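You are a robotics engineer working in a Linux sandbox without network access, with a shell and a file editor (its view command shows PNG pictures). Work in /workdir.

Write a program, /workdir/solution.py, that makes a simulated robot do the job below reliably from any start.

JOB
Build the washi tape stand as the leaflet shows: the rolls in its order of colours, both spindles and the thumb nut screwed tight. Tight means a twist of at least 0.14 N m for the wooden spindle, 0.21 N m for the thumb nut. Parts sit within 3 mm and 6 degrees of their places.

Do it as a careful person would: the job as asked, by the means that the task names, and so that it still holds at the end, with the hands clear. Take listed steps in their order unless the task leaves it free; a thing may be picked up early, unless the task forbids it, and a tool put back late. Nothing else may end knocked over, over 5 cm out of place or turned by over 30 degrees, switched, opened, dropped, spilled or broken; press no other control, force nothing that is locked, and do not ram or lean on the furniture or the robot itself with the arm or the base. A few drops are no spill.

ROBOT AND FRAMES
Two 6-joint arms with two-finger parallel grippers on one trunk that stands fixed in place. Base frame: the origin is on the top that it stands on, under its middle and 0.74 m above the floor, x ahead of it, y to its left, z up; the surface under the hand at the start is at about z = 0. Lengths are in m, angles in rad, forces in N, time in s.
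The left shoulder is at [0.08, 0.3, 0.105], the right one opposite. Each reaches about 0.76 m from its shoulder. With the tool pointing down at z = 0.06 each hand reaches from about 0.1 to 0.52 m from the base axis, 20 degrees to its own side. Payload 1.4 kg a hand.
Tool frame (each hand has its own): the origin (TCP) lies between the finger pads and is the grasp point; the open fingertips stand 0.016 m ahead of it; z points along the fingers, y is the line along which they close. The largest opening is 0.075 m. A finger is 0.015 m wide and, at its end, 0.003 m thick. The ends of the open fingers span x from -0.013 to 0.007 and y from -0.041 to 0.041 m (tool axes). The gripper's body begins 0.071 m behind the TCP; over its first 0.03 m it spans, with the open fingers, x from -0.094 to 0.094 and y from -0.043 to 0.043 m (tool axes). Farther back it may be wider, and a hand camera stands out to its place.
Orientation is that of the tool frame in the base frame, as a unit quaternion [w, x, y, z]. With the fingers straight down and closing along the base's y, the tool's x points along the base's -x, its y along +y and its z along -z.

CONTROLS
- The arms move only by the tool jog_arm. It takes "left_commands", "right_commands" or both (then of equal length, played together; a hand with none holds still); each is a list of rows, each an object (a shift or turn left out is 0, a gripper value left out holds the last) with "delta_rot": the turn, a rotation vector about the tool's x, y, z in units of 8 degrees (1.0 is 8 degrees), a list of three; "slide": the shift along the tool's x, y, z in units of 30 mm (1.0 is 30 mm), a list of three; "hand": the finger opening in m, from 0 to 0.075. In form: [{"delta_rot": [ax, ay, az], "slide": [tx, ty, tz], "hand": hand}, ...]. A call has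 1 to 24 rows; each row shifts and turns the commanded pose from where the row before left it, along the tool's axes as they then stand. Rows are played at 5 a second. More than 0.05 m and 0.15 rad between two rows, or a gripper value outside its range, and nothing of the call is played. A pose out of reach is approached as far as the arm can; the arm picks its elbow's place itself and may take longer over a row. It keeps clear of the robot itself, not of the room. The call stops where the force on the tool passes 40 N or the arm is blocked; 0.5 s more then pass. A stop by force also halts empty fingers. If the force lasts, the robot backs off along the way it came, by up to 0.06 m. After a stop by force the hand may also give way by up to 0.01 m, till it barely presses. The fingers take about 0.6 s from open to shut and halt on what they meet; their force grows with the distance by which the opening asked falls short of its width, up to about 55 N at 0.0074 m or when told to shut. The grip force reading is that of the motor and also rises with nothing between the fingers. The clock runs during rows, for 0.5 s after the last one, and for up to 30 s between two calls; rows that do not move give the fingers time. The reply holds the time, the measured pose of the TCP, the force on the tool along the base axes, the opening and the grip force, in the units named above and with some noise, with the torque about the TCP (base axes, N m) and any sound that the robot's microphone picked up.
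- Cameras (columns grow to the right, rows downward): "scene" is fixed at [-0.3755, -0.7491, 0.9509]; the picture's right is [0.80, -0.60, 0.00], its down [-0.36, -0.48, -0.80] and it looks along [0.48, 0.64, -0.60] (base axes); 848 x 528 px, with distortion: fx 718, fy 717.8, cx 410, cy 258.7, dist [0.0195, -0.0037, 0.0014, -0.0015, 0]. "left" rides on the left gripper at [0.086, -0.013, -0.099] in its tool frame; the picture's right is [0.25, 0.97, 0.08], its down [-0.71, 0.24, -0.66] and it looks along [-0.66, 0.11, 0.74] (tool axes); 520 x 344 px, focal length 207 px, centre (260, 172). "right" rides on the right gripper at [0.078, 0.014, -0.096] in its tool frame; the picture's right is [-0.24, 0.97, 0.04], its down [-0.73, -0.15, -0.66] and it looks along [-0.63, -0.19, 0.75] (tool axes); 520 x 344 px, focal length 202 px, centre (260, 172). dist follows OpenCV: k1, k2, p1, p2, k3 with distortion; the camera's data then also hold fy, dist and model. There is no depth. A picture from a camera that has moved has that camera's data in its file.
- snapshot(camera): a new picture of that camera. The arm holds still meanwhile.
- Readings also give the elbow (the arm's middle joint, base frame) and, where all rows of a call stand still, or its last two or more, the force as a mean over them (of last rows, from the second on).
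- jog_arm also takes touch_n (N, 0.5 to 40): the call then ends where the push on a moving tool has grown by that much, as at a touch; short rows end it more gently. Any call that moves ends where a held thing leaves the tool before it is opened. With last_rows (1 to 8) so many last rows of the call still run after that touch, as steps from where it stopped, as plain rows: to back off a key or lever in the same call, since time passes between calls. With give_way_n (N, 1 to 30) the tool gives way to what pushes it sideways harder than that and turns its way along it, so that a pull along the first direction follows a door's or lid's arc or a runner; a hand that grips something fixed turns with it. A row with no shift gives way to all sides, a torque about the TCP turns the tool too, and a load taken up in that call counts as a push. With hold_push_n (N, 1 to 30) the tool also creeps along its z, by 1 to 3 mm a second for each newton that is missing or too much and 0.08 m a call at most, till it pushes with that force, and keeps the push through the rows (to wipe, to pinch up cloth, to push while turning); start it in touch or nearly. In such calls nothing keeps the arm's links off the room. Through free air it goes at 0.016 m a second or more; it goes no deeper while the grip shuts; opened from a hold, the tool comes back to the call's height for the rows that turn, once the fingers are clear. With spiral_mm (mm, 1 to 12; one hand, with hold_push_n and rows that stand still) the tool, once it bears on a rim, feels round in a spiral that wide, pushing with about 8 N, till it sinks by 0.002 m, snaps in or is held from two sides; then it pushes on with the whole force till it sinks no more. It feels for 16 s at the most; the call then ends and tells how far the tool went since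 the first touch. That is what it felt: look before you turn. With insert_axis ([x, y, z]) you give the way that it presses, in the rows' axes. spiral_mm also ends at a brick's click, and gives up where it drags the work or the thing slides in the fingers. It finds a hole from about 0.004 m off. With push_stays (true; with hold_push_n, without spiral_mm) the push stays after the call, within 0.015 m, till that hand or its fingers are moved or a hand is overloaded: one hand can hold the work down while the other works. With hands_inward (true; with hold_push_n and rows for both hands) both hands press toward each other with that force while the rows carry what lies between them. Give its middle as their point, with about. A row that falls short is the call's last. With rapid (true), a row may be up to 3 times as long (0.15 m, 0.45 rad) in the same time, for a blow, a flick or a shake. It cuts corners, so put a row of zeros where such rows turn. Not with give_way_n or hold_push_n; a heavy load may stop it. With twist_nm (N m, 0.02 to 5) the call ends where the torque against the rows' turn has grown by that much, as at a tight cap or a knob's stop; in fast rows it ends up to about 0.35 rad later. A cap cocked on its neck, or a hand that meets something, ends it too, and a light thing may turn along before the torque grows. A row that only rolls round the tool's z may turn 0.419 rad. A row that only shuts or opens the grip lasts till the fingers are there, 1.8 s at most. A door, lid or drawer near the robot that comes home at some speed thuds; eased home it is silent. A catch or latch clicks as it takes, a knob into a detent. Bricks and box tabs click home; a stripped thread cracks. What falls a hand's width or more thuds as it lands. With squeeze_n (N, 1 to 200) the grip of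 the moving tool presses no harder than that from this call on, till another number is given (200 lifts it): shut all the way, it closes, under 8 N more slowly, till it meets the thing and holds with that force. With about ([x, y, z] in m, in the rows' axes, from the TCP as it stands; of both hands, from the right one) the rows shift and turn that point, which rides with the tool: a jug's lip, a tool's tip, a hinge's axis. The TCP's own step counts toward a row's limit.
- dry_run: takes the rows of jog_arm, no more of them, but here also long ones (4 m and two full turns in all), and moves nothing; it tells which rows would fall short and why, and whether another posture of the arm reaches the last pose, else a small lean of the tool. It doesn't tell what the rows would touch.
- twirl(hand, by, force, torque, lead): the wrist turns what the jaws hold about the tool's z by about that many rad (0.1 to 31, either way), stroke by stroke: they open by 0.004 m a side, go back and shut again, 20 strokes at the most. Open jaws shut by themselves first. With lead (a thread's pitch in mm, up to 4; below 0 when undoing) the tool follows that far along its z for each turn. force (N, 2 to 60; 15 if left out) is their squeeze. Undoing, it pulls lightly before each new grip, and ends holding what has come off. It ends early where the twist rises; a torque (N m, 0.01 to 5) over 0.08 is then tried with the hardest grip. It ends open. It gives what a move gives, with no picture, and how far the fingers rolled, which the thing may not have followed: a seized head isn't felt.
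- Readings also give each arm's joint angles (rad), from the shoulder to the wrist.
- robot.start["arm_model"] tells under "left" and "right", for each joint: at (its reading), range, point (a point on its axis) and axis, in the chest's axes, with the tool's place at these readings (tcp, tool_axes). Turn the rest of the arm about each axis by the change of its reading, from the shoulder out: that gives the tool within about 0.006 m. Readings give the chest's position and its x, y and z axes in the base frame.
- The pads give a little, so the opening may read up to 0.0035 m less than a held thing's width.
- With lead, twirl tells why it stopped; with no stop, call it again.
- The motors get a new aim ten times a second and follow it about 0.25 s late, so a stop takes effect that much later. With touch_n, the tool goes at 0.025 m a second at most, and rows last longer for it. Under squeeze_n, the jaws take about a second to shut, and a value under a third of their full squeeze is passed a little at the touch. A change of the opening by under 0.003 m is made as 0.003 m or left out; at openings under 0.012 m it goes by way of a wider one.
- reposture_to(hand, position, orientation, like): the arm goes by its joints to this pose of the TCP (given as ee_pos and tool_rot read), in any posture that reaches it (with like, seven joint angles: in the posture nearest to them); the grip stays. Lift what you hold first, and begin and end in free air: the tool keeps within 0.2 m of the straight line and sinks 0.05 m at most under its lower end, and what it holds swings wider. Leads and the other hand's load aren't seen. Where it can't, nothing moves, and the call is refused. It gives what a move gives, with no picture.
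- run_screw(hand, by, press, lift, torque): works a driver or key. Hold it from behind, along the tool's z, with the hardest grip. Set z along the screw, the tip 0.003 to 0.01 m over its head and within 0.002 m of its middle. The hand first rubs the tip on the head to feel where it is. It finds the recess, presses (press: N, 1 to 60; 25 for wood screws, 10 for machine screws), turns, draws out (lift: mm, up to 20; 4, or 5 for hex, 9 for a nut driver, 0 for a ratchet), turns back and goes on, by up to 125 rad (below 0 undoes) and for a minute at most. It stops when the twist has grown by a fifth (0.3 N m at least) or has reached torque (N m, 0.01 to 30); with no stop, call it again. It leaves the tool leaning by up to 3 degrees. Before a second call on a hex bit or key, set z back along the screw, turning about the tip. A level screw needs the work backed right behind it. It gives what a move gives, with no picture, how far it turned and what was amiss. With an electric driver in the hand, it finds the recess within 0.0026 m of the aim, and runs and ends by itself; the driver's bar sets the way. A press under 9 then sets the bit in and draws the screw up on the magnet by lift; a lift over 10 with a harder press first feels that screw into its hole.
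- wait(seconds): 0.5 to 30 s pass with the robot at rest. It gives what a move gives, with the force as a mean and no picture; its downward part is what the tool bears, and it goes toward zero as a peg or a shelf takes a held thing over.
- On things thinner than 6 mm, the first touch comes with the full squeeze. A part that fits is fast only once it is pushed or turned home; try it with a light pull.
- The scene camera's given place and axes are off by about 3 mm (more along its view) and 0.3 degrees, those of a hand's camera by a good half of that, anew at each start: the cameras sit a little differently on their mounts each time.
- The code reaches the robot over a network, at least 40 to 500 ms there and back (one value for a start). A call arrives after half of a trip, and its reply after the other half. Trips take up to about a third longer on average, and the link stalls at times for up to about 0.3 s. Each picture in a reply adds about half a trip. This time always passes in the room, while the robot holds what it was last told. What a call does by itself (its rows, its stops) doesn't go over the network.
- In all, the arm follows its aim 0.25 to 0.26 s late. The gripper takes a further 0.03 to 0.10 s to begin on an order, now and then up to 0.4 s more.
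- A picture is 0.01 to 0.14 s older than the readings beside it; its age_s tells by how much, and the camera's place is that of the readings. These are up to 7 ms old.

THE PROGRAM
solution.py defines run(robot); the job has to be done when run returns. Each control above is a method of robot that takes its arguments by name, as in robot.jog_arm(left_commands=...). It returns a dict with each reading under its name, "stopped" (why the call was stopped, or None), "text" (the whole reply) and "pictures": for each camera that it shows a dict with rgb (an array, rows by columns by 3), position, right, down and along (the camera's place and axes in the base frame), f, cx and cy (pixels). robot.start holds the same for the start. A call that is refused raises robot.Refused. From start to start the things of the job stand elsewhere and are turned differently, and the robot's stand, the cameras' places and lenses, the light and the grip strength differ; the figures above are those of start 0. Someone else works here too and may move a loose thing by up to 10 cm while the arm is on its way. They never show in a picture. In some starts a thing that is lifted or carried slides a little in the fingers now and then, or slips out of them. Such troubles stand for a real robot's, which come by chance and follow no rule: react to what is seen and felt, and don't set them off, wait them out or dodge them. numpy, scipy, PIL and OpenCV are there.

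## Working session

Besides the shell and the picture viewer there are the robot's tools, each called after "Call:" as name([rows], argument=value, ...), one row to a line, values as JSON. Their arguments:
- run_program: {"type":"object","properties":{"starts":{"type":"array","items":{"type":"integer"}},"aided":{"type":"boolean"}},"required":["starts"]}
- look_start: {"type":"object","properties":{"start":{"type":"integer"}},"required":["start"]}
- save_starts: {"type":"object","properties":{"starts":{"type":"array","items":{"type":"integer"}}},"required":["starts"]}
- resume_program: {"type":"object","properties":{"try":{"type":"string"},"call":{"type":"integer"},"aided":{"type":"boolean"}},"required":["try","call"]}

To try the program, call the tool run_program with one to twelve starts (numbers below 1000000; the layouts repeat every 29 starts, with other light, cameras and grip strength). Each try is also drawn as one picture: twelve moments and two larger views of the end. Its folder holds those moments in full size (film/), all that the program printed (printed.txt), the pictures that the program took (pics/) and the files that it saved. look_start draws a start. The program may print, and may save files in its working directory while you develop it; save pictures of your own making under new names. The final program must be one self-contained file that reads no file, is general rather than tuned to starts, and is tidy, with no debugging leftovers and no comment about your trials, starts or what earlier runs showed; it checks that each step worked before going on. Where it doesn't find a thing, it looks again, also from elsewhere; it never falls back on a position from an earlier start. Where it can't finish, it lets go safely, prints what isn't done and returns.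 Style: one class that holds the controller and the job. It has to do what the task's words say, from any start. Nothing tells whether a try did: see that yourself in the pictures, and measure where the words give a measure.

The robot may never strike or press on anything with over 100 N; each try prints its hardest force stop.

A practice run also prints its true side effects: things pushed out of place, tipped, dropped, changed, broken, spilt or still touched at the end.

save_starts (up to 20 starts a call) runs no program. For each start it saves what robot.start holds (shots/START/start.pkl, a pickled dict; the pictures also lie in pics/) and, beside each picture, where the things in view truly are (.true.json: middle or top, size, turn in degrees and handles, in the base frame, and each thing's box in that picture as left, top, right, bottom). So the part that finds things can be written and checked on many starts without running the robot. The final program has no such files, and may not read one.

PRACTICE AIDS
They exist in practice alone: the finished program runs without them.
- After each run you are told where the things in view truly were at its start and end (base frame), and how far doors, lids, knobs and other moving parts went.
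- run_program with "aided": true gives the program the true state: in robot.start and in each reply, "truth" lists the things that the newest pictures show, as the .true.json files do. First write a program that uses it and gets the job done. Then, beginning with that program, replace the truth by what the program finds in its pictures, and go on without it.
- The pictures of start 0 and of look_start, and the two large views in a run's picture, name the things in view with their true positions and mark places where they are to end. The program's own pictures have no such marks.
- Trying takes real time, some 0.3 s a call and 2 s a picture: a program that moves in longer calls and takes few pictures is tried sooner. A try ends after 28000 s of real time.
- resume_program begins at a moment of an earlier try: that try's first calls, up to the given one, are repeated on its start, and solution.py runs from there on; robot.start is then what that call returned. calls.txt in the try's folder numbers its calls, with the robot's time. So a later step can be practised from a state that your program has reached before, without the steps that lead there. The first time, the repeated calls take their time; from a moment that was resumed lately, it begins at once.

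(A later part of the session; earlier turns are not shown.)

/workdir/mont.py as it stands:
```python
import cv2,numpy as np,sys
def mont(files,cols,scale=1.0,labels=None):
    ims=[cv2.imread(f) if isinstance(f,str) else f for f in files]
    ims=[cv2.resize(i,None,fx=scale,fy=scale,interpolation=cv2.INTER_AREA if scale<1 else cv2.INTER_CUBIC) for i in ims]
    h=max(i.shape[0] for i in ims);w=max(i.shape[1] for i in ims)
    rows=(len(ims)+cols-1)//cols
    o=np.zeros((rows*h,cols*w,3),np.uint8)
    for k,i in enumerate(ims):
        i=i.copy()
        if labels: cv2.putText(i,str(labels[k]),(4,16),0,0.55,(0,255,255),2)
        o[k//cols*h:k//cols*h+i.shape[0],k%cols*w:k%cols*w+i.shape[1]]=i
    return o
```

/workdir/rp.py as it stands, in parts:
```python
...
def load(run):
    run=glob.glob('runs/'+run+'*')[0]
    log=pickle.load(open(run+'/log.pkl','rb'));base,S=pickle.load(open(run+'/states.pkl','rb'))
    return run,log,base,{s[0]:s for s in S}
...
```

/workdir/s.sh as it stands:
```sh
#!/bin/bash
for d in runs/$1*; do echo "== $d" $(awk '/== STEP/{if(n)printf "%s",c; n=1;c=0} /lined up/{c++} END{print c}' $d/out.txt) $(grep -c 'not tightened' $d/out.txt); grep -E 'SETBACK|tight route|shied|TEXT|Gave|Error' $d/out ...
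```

Call:
run_program(starts=[207,225,304,315,306,230,231,232], aided=true)

```text
start 207: the program ran to its end; ended at 959 s after 615 calls; force stops 0; side effects: none; picture: runs/036_start207/film.png
truly, at the start (base frame, m): iron stand base middle [0.347, 0.172, 0.049], turned -94.0 degrees; brass tube middle [0.218, 0.248, 0.031], turned -50.0 degrees; red dotty washi roll middle [0.166, 0.341, 0.006], turned 44.0 degrees; orange dotty washi roll middle [0.468, 0.283, 0.006], turned 30.0 degrees; yellow dotty washi roll middle [0.427, 0.11, 0.006], turned 102.0 degrees; green dotty washi roll middle [0.436, 0.201, 0.006], turned -41.0 degrees; teal dotty washi roll middle [0.224, 0.362, 0.006], turned 131.0 degrees; blue dotty washi roll middle [0.255, 0.008, 0.006], turned 159.0 degrees; purple dotty washi roll middle [0.306, -0.057, 0.006], turned -53.0 degrees; pink dotty washi roll middle [0.159, 0.459, 0.006], turned 9.0 degrees; keeper bar middle [0.345, 0.379, 0.004], turned -171.0 degrees; wooden spindle middle [0.144, 0.23, 0.013], turned -158.0 degrees; wooden spindle middle [0.198, 0.111, 0.013], turned 101.0 degrees; thumb nut middle [0.153, 0.03, 0.006], turned 22.0 degrees; starry backing board middle [0.366, -0.355, 0.014], turned -97.0 degrees; brass press cap middle [0.334, -0.24, 0.005], turned 100.0 degrees
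truly, at the end (base frame, m): iron stand base middle [0.345, 0.171, 0.049], turned -97.0 degrees; brass tube middle [0.344, 0.171, 0.049], turned 23.0 degrees; red dotty washi roll middle [0.35, 0.219, 0.024], turned 11.0 degrees; orange dotty washi roll middle [0.35, 0.218, 0.039], turned 170.0 degrees; yellow dotty washi roll middle [0.35, 0.218, 0.054], turned 104.0 degrees; green dotty washi roll middle [0.35, 0.218, 0.069], turned -71.0 degrees; teal dotty washi roll middle [0.34, 0.123, 0.024], turned 162.0 degrees; blue dotty washi roll middle [0.339, 0.124, 0.039], turned -179.0 degrees; purple dotty washi roll middle [0.34, 0.123, 0.054], turned -42.0 degrees; pink dotty washi roll middle [0.339, 0.124, 0.069], turned -116.0 degrees; keeper bar middle [0.344, 0.171, 0.086], turned 84.0 degrees; wooden spindle middle [0.35, 0.219, 0.053], turned 166.0 degrees; wooden spindle middle [0.339, 0.123, 0.053], turned -136.0 degrees; thumb nut middle [0.345, 0.171, 0.098], turned 168.0 degrees; thick spacer frame middle [0.163, -0.537, 0.018], turned -97.0 degrees; clear pane middle [0.252, -0.548, 0.014], turned -97.0 degrees

start 225: the program ran to its end; ended at 1377 s after 932 calls; force stops 0; side effects: none; picture: runs/036_start225/film.png
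truly, at the start (base frame, m): iron stand base middle [0.435, 0.019, 0.042], turned 177.0 degrees; brass tube middle [0.303, -0.009, 0.024], turned -123.0 degrees; red dotty washi roll middle [0.339, 0.284, -0.001], turned 145.0 degrees; orange dotty washi roll middle [0.42, 0.29, -0.001], turned -26.0 degrees; yellow dotty washi roll middle [0.457, 0.189, -0.001], turned -13.0 degrees; green dotty washi roll middle [0.247, 0.318, -0.001], turned -4.0 degrees; teal dotty washi roll middle [0.572, -0.128, -0.001], turned 167.0 degrees; blue dotty washi roll middle [0.242, -0.094, -0.001], turned -80.0 degrees; purple dotty washi roll middle [0.25, 0.196, -0.001], turned 22.0 degrees; pink dotty washi roll middle [0.379, -0.074, -0.001], turned -31.0 degrees; keeper bar middle [0.195, 0.253, -0.004], turned -1.0 degrees; wooden spindle middle [0.255, 0.068, 0.005], turned 47.0 degrees; wooden spindle middle [0.485, -0.069, 0.005], turned 1.0 degrees; thumb nut middle [0.344, 0.123, -0.002], turned 168.0 degrees; brass press cap middle [0.372, -0.311, -0.002], turned 147.0 degrees; brass press cap middle [0.442, -0.288, -0.002], turned 92.0 degrees
truly, at the end (base frame, m): iron stand base middle [0.436, 0.019, 0.042], turned 177.0 degrees; brass tube middle [0.435, 0.019, 0.042], turned -96.0 degrees; red dotty washi roll middle [0.484, 0.017, 0.017], turned 125.0 degrees; orange dotty washi roll middle [0.484, 0.017, 0.032], turned -47.0 degrees; yellow dotty washi roll middle [0.484, 0.017, 0.047], turned -21.0 degrees; green dotty washi roll middle [0.484, 0.017, 0.062], turned -96.0 degrees; teal dotty washi roll middle [0.387, 0.022, 0.017], turned 129.0 degrees; blue dotty washi roll middle [0.389, 0.023, 0.032], turned -40.0 degrees; purple dotty washi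 roll middle [0.388, 0.023, 0.047], turned 61.0 degrees; pink dotty washi roll middle [0.389, 0.022, 0.062], turned -6.0 degrees; keeper bar middle [0.435, 0.02, 0.079], turned -4.0 degrees; wooden spindle middle [0.388, 0.022, 0.046], turned -48.0 degrees; wooden spindle middle [0.484, 0.017, 0.046], turned 105.0 degrees; thumb nut middle [0.436, 0.019, 0.091], turned 178.0 degrees; pink disc charm middle [0.227, -0.368, -0.004], turned -121.0 degrees; yellow star charm middle [0.215, -0.317, -0.004], turned -136.0 degrees

start 304: the program ran to its end; ended at 1010 s after 665 calls; force stops 0; side effects: none; picture: runs/036_start304/film.png
truly, at the start (base frame, m): iron stand base middle [0.352, 0.241, 0.043], turned 35.0 degrees; brass tube middle [0.262, 0.095, 0.025], turned -85.0 degrees; red dotty washi roll middle [0.294, -0.108, 0.0], turned 119.0 degrees; orange dotty washi roll middle [0.301, 0.423, 0.0], turned 170.0 degrees; yellow dotty washi roll middle [0.466, 0.384, 0.0], turned -138.0 degrees; green dotty washi roll middle [0.151, 0.321, 0.0], turned -120.0 degrees; teal dotty washi roll middle [0.509, -0.123, 0.0], turned -168.0 degrees; blue dotty washi roll middle [0.132, -0.091, 0.0], turned -17.0 degrees; purple dotty washi roll middle [0.467, -0.058, 0.0], turned 91.0 degrees; pink dotty washi roll middle [0.403, -0.029, 0.0], turned 76.0 degrees; keeper bar middle [0.352, 0.344, -0.002], turned -165.0 degrees; wooden spindle middle [0.37, 0.079, 0.007], turned 15.0 degrees; wooden spindle middle [0.142, 0.137, 0.007], turned 37.0 degrees; thumb nut middle [0.292, 0.131, 0.0], turned -19.0 degrees; brass press cap middle [0.416, -0.255, -0.001], turned 118.0 degrees; starry backing board middle [0.446, -0.341, 0.006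], turned -97.0 degrees
truly, at the end (base frame, m): iron stand base middle [0.351, 0.242, 0.043], turned 33.0 degrees; brass tube middle [0.351, 0.242, 0.043], turned -4.0 degrees; red dotty washi roll middle [0.311, 0.216, 0.018], turned -150.0 degrees; orange dotty washi roll middle [0.31, 0.216, 0.033], turned -100.0 degrees; yellow dotty washi roll middle [0.312, 0.215, 0.048], turned -98.0 degrees; green dotty washi roll middle [0.311, 0.216, 0.063], turned 76.0 degrees; teal dotty washi roll middle [0.39, 0.269, 0.018], turned -22.0 degrees; blue dotty washi roll middle [0.39, 0.268, 0.033], turned 51.0 degrees; purple dotty washi roll middle [0.391, 0.269, 0.048], turned 146.0 degrees; pink dotty washi roll middle [0.391, 0.268, 0.063], turned 117.0 degrees; keeper bar middle [0.351, 0.243, 0.08], turned -147.0 degrees; wooden spindle middle [0.311, 0.216, 0.047], turned -1.0 degrees; wooden spindle middle [0.391, 0.268, 0.047], turned 6.0 degrees; thumb nut middle [0.351, 0.242, 0.092], turned 112.0 degrees; thick spacer frame middle [0.287, -0.592, 0.012], turned -86.0 degrees; plaque back middle [0.344, -0.383, 0.02], turned -86.0 degrees

start 315: the program ran to its end; ended at 1114 s after 613 calls; force stops 0; side effects: none; picture: runs/036_start315/film.png
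truly, at the start (base frame, m): iron stand base middle [0.316, 0.116, 0.041], turned -14.0 degrees; brass tube middle [0.342, 0.011, 0.023], turned -97.0 degrees; red dotty washi roll middle [0.518, -0.165, -0.002], turned -46.0 degrees; orange dotty washi roll middle [0.439, 0.023, -0.002], turned 144.0 degrees; yellow dotty washi roll middle [0.357, -0.116, -0.002], turned -62.0 degrees; green dotty washi roll middle [0.205, -0.126, -0.002], turned -29.0 degrees; teal dotty washi roll middle [0.463, -0.082, -0.002], turned 30.0 degrees; blue dotty washi roll middle [0.263, 0.313, -0.002], turned 171.0 degrees; purple dotty washi roll middle [0.322, 0.203, -0.002], turned -149.0 degrees; pink dotty washi roll middle [0.413, 0.283, -0.002], turned -28.0 degrees; keeper bar middle [0.388, 0.391, -0.004], turned -105.0 degrees; wooden spindle middle [0.455, 0.163, 0.005], turned -163.0 degrees; wooden spindle middle [0.467, 0.093, 0.005], turned 102.0 degrees; thumb nut middle [0.184, 0.093, -0.002], turned 95.0 degrees; brass press cap middle [0.401, -0.27, -0.003], turned 112.0 degrees; brass press cap middle [0.442, -0.237, -0.003], turned 91.0 degrees
truly, at the end (base frame, m): iron stand base middle [0.316, 0.117, 0.041], turned -16.0 degrees; brass tube middle [0.316, 0.117, 0.041], turned -63.0 degrees; red dotty washi roll middle [0.27, 0.13, 0.016], turned 10.0 degrees; orange dotty washi roll middle [0.27, 0.131, 0.031], turned -146.0 degrees; yellow dotty washi roll middle [0.27, 0.13, 0.046], turned -39.0 degrees; green dotty washi roll middle [0.269, 0.131, 0.061], turned 44.0 degrees; teal dotty washi roll middle [0.363, 0.104, 0.016], turned 16.0 degrees; blue dotty washi roll middle [0.363, 0.104, 0.031], turned -173.0 degrees; purple dotty washi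 roll middle [0.361, 0.104, 0.046], turned -174.0 degrees; pink dotty washi roll middle [0.362, 0.104, 0.061], turned -100.0 degrees; keeper bar middle [0.316, 0.117, 0.078], turned 164.0 degrees; wooden spindle middle [0.362, 0.104, 0.045], turned 170.0 degrees; wooden spindle middle [0.27, 0.131, 0.045], turned 161.0 degrees; thumb nut middle [0.316, 0.117, 0.09], turned -110.0 degrees; plaque back middle [0.358, -0.438, 0.018], turned -86.0 degrees; thick spacer frame middle [0.301, -0.647, 0.01], turned -86.0 degrees

start 306: the program ran to its end; ended at 847 s after 447 calls; force stops 0; side effects: none; picture: runs/036_start306/film.png
truly, at the start (base frame, m): iron stand base middle [0.357, 0.054, 0.048], turned -101.0 degrees; brass tube middle [0.291, -0.115, 0.03], turned -84.0 degrees; red dotty washi roll middle [0.481, -0.068, 0.005], turned -138.0 degrees; orange dotty washi roll middle [0.264, 0.061, 0.005], turned 103.0 degrees; yellow dotty washi roll middle [0.193, -0.032, 0.005], turned -61.0 degrees; green dotty washi roll middle [0.476, 0.072, 0.005], turned -144.0 degrees; teal dotty washi roll middle [0.384, -0.132, 0.005], turned 133.0 degrees; blue dotty washi roll middle [0.238, 0.238, 0.005], turned -117.0 degrees; purple dotty washi roll middle [0.324, 0.247, 0.005], turned -87.0 degrees; pink dotty washi roll middle [0.178, -0.18, 0.005], turned 166.0 degrees; keeper bar middle [0.46, 0.158, 0.003], turned -14.0 degrees; wooden spindle middle [0.426, 0.25, 0.012], turned 148.0 degrees; wooden spindle middle [0.219, 0.143, 0.012], turned 30.0 degrees; thumb nut middle [0.333, -0.19, 0.005], turned 153.0 degrees; brass press cap middle [0.387, -0.26, 0.004], turned 129.0 degrees; brass press cap middle [0.415, -0.333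, 0.004], turned 29.0 degrees
truly, at the end (base frame, m): iron stand base middle [0.357, 0.054, 0.048], turned -101.0 degrees; brass tube middle [0.3, -0.085, 0.005], turned -18.0 degrees; red dotty washi roll middle [0.481, -0.068, 0.005], turned -138.0 degrees; yellow dotty washi roll middle [0.193, -0.032, 0.005], turned -61.0 degrees; green dotty washi roll middle [0.476, 0.072, 0.005], turned -144.0 degrees; teal dotty washi roll middle [0.139, 0.057, 0.005], turned -52.0 degrees; blue dotty washi roll middle [0.238, 0.238, 0.005], turned -117.0 degrees; purple dotty washi roll middle [0.324, 0.247, 0.005], turned -87.0 degrees; pink dotty washi roll middle [0.178, -0.18, 0.005], turned 166.0 degrees; keeper bar middle [0.46, 0.158, 0.003], turned -14.0 degrees; wooden spindle middle [0.366, 0.102, 0.052], turned 173.0 degrees; wooden spindle middle [0.348, 0.007, 0.052], turned -176.0 degrees; pink disc charm middle [0.162, -0.433, 0.002], turned -78.0 degrees; plaque back middle [0.297, -0.484, 0.025], turned -94.0 degrees; yellow star charm middle [0.247, -0.347, 0.002], turned -103.0 degrees; thick spacer frame middle [0.212, -0.683, 0.017], turned -94.0 degrees

start 230: the program ran to its end; ended at 1041 s after 648 calls; force stops 0; side effects: none; picture: runs/036_start230/film.png
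truly, at the start (base frame, m): iron stand base middle [0.301, 0.318, 0.049], turned -70.0 degrees; brass tube middle [0.249, 0.223, 0.031], turned -101.0 degrees; red dotty washi roll middle [0.191, 0.567, 0.006], turned 140.0 degrees; orange dotty washi roll middle [0.166, 0.139, 0.006], turned 133.0 degrees; yellow dotty washi roll middle [0.441, 0.411, 0.006], turned 128.0 degrees; green dotty washi roll middle [0.467, 0.143, 0.006], turned 166.0 degrees; teal dotty washi roll middle [0.15, 0.048, 0.006], turned -1.0 degrees; blue dotty washi roll middle [0.358, 0.202, 0.006], turned -85.0 degrees; purple dotty washi roll middle [0.18, 0.249, 0.006], turned 48.0 degrees; pink dotty washi roll middle [0.208, 0.486, 0.006], turned -50.0 degrees; keeper bar middle [0.343, 0.558, 0.003], turned 111.0 degrees; wooden spindle middle [0.449, 0.531, 0.012], turned 53.0 degrees; wooden spindle middle [0.472, 0.269, 0.012], turned -22.0 degrees; thumb nut middle [0.373, 0.032, 0.005], turned -31.0 degrees; starry backing board middle [0.433, -0.243, 0.014], turned -88.0 degrees; plaque back middle [0.323, -0.247, 0.026], turned -88.0 degrees
truly, at the end (base frame, m): iron stand base middle [0.301, 0.318, 0.049], turned -70.0 degrees; brass tube middle [0.301, 0.318, 0.048], turned -51.0 degrees; red dotty washi roll middle [0.284, 0.362, 0.024], turned 130.0 degrees; orange dotty washi roll middle [0.284, 0.362, 0.039], turned -97.0 degrees; yellow dotty washi roll middle [0.285, 0.363, 0.054], turned -166.0 degrees; green dotty washi roll middle [0.284, 0.364, 0.069], turned -36.0 degrees; teal dotty washi roll middle [0.316, 0.272, 0.024], turned 106.0 degrees; blue dotty washi roll middle [0.317, 0.272, 0.039], turned -50.0 degrees; purple dotty washi roll middle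 [0.317, 0.272, 0.054], turned -34.0 degrees; pink dotty washi roll middle [0.317, 0.273, 0.069], turned -104.0 degrees; keeper bar middle [0.301, 0.318, 0.086], turned 110.0 degrees; wooden spindle middle [0.317, 0.272, 0.053], turned 26.0 degrees; wooden spindle middle [0.284, 0.363, 0.053], turned 111.0 degrees; thumb nut middle [0.301, 0.318, 0.098], turned -172.0 degrees; thick spacer frame middle [0.261, -0.455, 0.017], turned -88.0 degrees; clear pane middle [0.351, -0.451, 0.014], turned -88.0 degrees

start 231: the program ran to its end; ended at 1002 s after 644 calls; force stops 0; side effects: none; picture: runs/036_start231/film.png
truly, at the start (base frame, m): iron stand base middle [0.231, 0.062, 0.048], turned -10.0 degrees; brass tube middle [0.22, 0.198, 0.029], turned -103.0 degrees; red dotty washi roll middle [0.197, 0.264, 0.005], turned -158.0 degrees; orange dotty washi roll middle [0.362, 0.073, 0.005], turned -33.0 degrees; yellow dotty washi roll middle [0.028, 0.467, 0.005], turned -63.0 degrees; green dotty washi roll middle [0.45, 0.512, 0.005], turned -2.0 degrees; teal dotty washi roll middle [0.3, 0.293, 0.005], turned 65.0 degrees; blue dotty washi roll middle [0.332, 0.182, 0.005], turned -39.0 degrees; purple dotty washi roll middle [0.375, -0.067, 0.005], turned 178.0 degrees; pink dotty washi roll middle [0.398, 0.177, 0.005], turned 176.0 degrees; keeper bar middle [0.355, 0.436, 0.002], turned -167.0 degrees; wooden spindle middle [0.416, 0.358, 0.011], turned 173.0 degrees; wooden spindle middle [0.43, 0.249, 0.011], turned -165.0 degrees; starry backing board middle [0.363, -0.236, 0.011], turned -90.0 degrees; shaker plaque leaflet middle [0.556, -0.328, 0.13], turned -94.0 degrees; plaque back middle [0.256, -0.268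, 0.025], turned -94.0 degrees
truly, at the end (base frame, m): iron stand base middle [0.231, 0.062, 0.048], turned -10.0 degrees; brass tube middle [0.231, 0.062, 0.047], turned 159.0 degrees; red dotty washi roll middle [0.184, 0.071, 0.023], turned 13.0 degrees; orange dotty washi roll middle [0.183, 0.07, 0.038], turned -137.0 degrees; yellow dotty washi roll middle [0.183, 0.07, 0.053], turned 125.0 degrees; green dotty washi roll middle [0.183, 0.07, 0.068], turned -90.0 degrees; teal dotty washi roll middle [0.278, 0.054, 0.023], turned 14.0 degrees; blue dotty washi roll middle [0.278, 0.054, 0.038], turned -117.0 degrees; purple dotty washi roll middle [0.278, 0.055, 0.053], turned 174.0 degrees; pink dotty washi roll middle [0.278, 0.055, 0.068], turned -145.0 degrees; keeper bar middle [0.232, 0.061, 0.085], turned 170.0 degrees; wooden spindle middle [0.183, 0.07, 0.052], turned 177.0 degrees; wooden spindle middle [0.278, 0.054, 0.052], turned 154.0 degrees; thumb nut middle [0.231, 0.062, 0.097], turned -161.0 degrees; thick spacer frame middle [0.173, -0.468, 0.016], turned -94.0 degrees; clear pane middle [0.263, -0.474, 0.013], turned -94.0 degrees

start 232: the program ran to its end; ended at 1088 s after 706 calls; force stops 0; side effects: none; picture: runs/036_start232/film.png
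truly, at the start (base frame, m): iron stand base middle [0.383, 0.088, 0.051], turned -91.0 degrees; brass tube middle [0.196, 0.02, 0.032], turned -101.0 degrees; red dotty washi roll middle [0.306, -0.12, 0.007], turned -158.0 degrees; orange dotty washi roll middle [0.259, 0.18, 0.007], turned 52.0 degrees; yellow dotty washi roll middle [0.464, -0.144, 0.007], turned -161.0 degrees; green dotty washi roll middle [0.273, 0.089, 0.007], turned -131.0 degrees; teal dotty washi roll middle [0.317, 0.316, 0.007], turned 39.0 degrees; blue dotty washi roll middle [0.185, 0.305, 0.007], turned 26.0 degrees; purple dotty washi roll middle [0.403, -0.208, 0.007], turned -76.0 degrees; pink dotty washi roll middle [0.114, 0.121, 0.007], turned 125.0 degrees; keeper bar middle [0.439, 0.295, 0.005], turned -133.0 degrees; wooden spindle middle [0.469, 0.179, 0.014], turned -38.0 degrees; wooden spindle middle [0.456, 0.065, 0.014], turned -75.0 degrees; thumb nut middle [0.299, -0.038, 0.007], turned 114.0 degrees; brass press cap middle [0.419, -0.267, 0.006], turned 86.0 degrees; brass press cap middle [0.358, -0.277, 0.006], turned 116.0 degrees
truly, at the end (base frame, m): iron stand base middle [0.383, 0.088, 0.051], turned -91.0 degrees; brass tube middle [0.383, 0.088, 0.05], turned -127.0 degrees; red dotty washi roll middle [0.383, 0.135, 0.025], turned 166.0 degrees; orange dotty washi roll middle [0.384, 0.135, 0.04], turned 42.0 degrees; yellow dotty washi roll middle [0.384, 0.135, 0.055], turned -106.0 degrees; green dotty washi roll middle [0.383, 0.137, 0.07], turned -20.0 degrees; teal dotty washi roll middle [0.383, 0.04, 0.025], turned 58.0 degrees; blue dotty washi roll middle [0.382, 0.04, 0.04], turned -61.0 degrees; purple dotty washi roll middle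 [0.382, 0.04, 0.055], turned -153.0 degrees; pink dotty washi roll middle [0.383, 0.04, 0.07], turned 128.0 degrees; keeper bar middle [0.383, 0.087, 0.087], turned 89.0 degrees; wooden spindle middle [0.382, 0.04, 0.054], turned -117.0 degrees; wooden spindle middle [0.384, 0.136, 0.054], turned 134.0 degrees; thumb nut middle [0.383, 0.088, 0.099], turned -137.0 degrees; yellow star charm middle [0.263, -0.342, 0.004], turned -68.0 degrees; plaque back middle [0.332, -0.483, 0.027], turned -89.0 degrees
```

```bash
cd /workdir && ./s.sh 036; grep -h -E "built|Gave|MEM" runs/036*/out.txt | cut -c1-100 | paste - -
```

```text
== runs/036_start207 1111111111111 0
== runs/036_start225 4111111111151 0
== runs/036_start230 1111111111111 0
#374 665s SETBACK ('the left arm  row 7 (left hand): the held thing left the tool
== runs/036_start231 1111111111111 0
== runs/036_start232 1111111211111 0
#195 339s SETBACK ('the right spindle is not where it was')
== runs/036_start304 1111111111111 0
== runs/036_start306 110 0
#297 510s SETBACK ('the brass tube is not where it was')
#382 655s SETBACK ('no grasp takes the brass tube to its place')
#392 675s SETBACK ('no grasp takes the brass tube to its place')
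#402 702s SETBACK ('no grasp takes the brass tube to its place')
#412 734s SETBACK ('no grasp takes the brass tube to its place')
#422 760s SETBACK ('no grasp takes the brass tube to its place')
#433 792s SETBACK ('no grasp takes the brass tube to its place')
#444 826s SETBACK ('no grasp takes the brass tube to its place')
#444 826s SETBACK ('no grasp takes the brass tube to its place')
Gave up: no grasp takes the brass tube to its place. Not mounted, or not tight: brass tube, red roll, teal roll, orange roll, blue roll, yellow roll, 
== runs/036_start315 1111111111121 0
The stand is built.	MEM 336 CPU 82
The stand is built.	MEM 337 CPU 92
The stand is built.	MEM 307 CPU 97
The stand is built.	MEM 467 CPU 97
The stand is built.	MEM 314 CPU 116
The stand is built.	MEM 415 CPU 99
Gave up: no grasp takes the brass tube to its place. Not mounted, or not tight: brass tube, red roll	MEM 324 CPU 199
The stand is built.	MEM 255 CPU 91
```

```bash
cd /workdir; sed -n '/STEP brass/,$p' runs/036_start306/out.txt | cut -c1-190 | head -60; python3 - <<'EOF'
import pickle
log=pickle.load(open('runs/036_start306/log.pkl','rb'));last=None
for n,(name,k,r) in enumerate(log):
    for t in r.get('truth') or []:
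        if t['name']=='brass tube':
            s=(t['centre'],t['tilt'])
            if s!=last: print(n,name,r.get('time'),s);last=s
            seen=n
EOF
```

```text
#292 501s == STEP brass tube
#292 501s plan brass tube right cost 1.31 0.21 0.83 tilt -21.00 0 via None
#295 509s  look 10 base 0.96 ()
#297 510s  look 10 base 0.87 ((brass  0.17))
#297 510s SETBACK RuntimeError('the brass tube is not where it was')
#307 527s find brass tube 4 1.59 [309.4 -54.7 7.0] [-0.31 -0.95 -0.00]
#307 527s plan teal roll right cost 0.56 0.31 0.60 tilt -7.00 0 via ([0.22 -0.12 0.00] 1.00)
#309 545s  look 6 base None ()
#311 546s  look 5 base None ()
#315 552s seized 42.40 [0.3 0.0 18.8] [-2.5 -1.7 -0.1]
#318 555s  look 7 base 0.96 ((pink r 0.00)) held 0.99 [0.6 0.1 18.8] [-7.4 -0.1]
#321 559s set down [220.5 -121.0 0.1] [0.00 0.00 1.00] [-0.30 -1.00 0.50]
#322 560s plan teal roll right cost 0.47 0.22 0.63 tilt 0.00 0 via ([0.22 -0.12 0.00] 1.00)
#324 568s  look 7 base None ((pink r 0.00))
#326 570s  look 8 base None ()
#331 575s seized 43.20 [-1.3 0.0 18.8] [-0.30 -0.20 -0.20]
#334 578s  look 6 base None ((pink r 0.00)) held 0.93 [-0.9 0.2 19.4] [-1.1 -0.4]
#337 581s set down [220.0 -119.3 -0.6] [-0.00 0.00 1.00] [0.70 -0.40 1.00]
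#338 582s plan teal roll right cost 0.55 0.27 0.66 tilt -7.00 0 via ([0.25 -0.17 0.00] 1.00)
#340 590s  look 7 base None ()
#342 592s  look 6 base None ()
#346 596s seized 43.20 [-0.8 -0.0 18.0] [-1.00 0.30 0.90]
#349 601s  look 5 base None () held 0.98 [-0.3 -0.3 17.0] [-6.7 0.1]
#352 605s set down [251.4 -167.9 0.2] [0.01 0.00 1.00] [1.0 1.5 1.6]
#353 606s plan teal roll right cost 0.57 0.30 0.54 tilt 0.00 0 via ([0.14 0.06 0.00] 1.00)
#355 616s  look 8 base None ()
#357 618s  look 8 base None ()
#360 622s seized 43.20 [-1.0 -0.0 18.7] [0.4 -0.9 1.6]
#363 626s  look 5 base None () held 1.00 [-0.6 0.1 19.3] [-0.59 0.24]
#366 630s set down [139.9 57.4 0.3] [0.00 -0.01 1.00] [0.20 0.50 0.00]
#367 631s plan orange roll right cost 0.62 0.37 0.69 tilt 0.00 0 via ([0.14 -0.10 0.00] 1.00)
#369 642s  look 6 base 0.84 ()
#371 643s  look 5 base 0.89 ()
#375 648s seized 43.20 [-1.2 -0.0 18.8] [-0.8 -1.9 -0.2]
#378 651s  look 7 base 0.91 () held 0.97 [-1.0 0.1 19.1] [-0.81 -0.16]
#381 654s set down [139.1 -104.1 -1.3] [0.00 0.00 1.00] [-0.3 -0.8 3.6]
#382 655s SETBACK RuntimeError('no grasp takes the brass tube to its place')
#392 675s find orange roll 4 0.84 [138.1 -103.6 0.0] [0.00 -0.00 1.00]
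#392 675s SETBACK RuntimeError('no grasp takes the brass tube to its place')
#402 702s find brass tube 4 1.66 [289.1 -116.2 7.0] [0.32 0.95 -0.00]
#402 702s SETBACK RuntimeError('no grasp takes the brass tube to its place')
#412 734s find brass tube 4 1.69 [309.7 -55.2 7.0] [-0.32 -0.95 -0.00]
#412 734s SETBACK RuntimeError('no grasp takes the brass tube to its place')
#422 760s find brass tube 4 1.70 [289.6 -116.2 7.0] [0.32 0.95 0.00]
#422 760s SETBACK RuntimeError('no grasp takes the brass tube to its place')
#433 792s find brass tube 4 1.60 [309.7 -55.0 7.0] [-0.32 -0.95 -0.00]
#433 792s SETBACK RuntimeError('no grasp takes the brass tube to its place')
#444 826s find brass tube 4 1.68 [289.5 -116.1 7.0] [0.31 0.95 0.00]
#444 826s SETBACK RuntimeError('no grasp takes the brass tube to its place')
#444 826s SETBACK RuntimeError('no grasp takes the brass tube to its place')
Gave up: no grasp takes the brass tube to its place. Not mounted, or not tight: brass tube, red roll, teal roll, orange roll, blue roll, yellow roll, purple roll, green roll, pink roll, keep
MEM 324 CPU 199
0 start 0.0 ([0.291, -0.115, 0.03], 0)
296 jog_arm 510.5 ([0.296, -0.102, 0.03], 24)
298 jog_arm 511.8 ([0.296, -0.103, 0.03], 24)
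299 jog_arm 513.2 ([0.3, -0.085, 0.005], 90)
```

```bash
cd /workdir && python3 - <<'EOF'
import pickle,cv2,numpy as np
from mont import mont
log=pickle.load(open('runs/036_start306/log.pkl','rb'))
ims=[];names=[]
for n in list(range(286,312))+list(range(436,445)):
    if log[n][0]=='snapshot':
        (c,p),=log[n][2]['pictures'].items();ims.append(cv2.imdecode(p['rgb'],1)[...,::-1].copy());names.append(str(n)+c)
cv2.imwrite('tmp/m1.jpg',mont(ims[:9],3,1,names[:9]))
EOF
```

```text
(no output)
```

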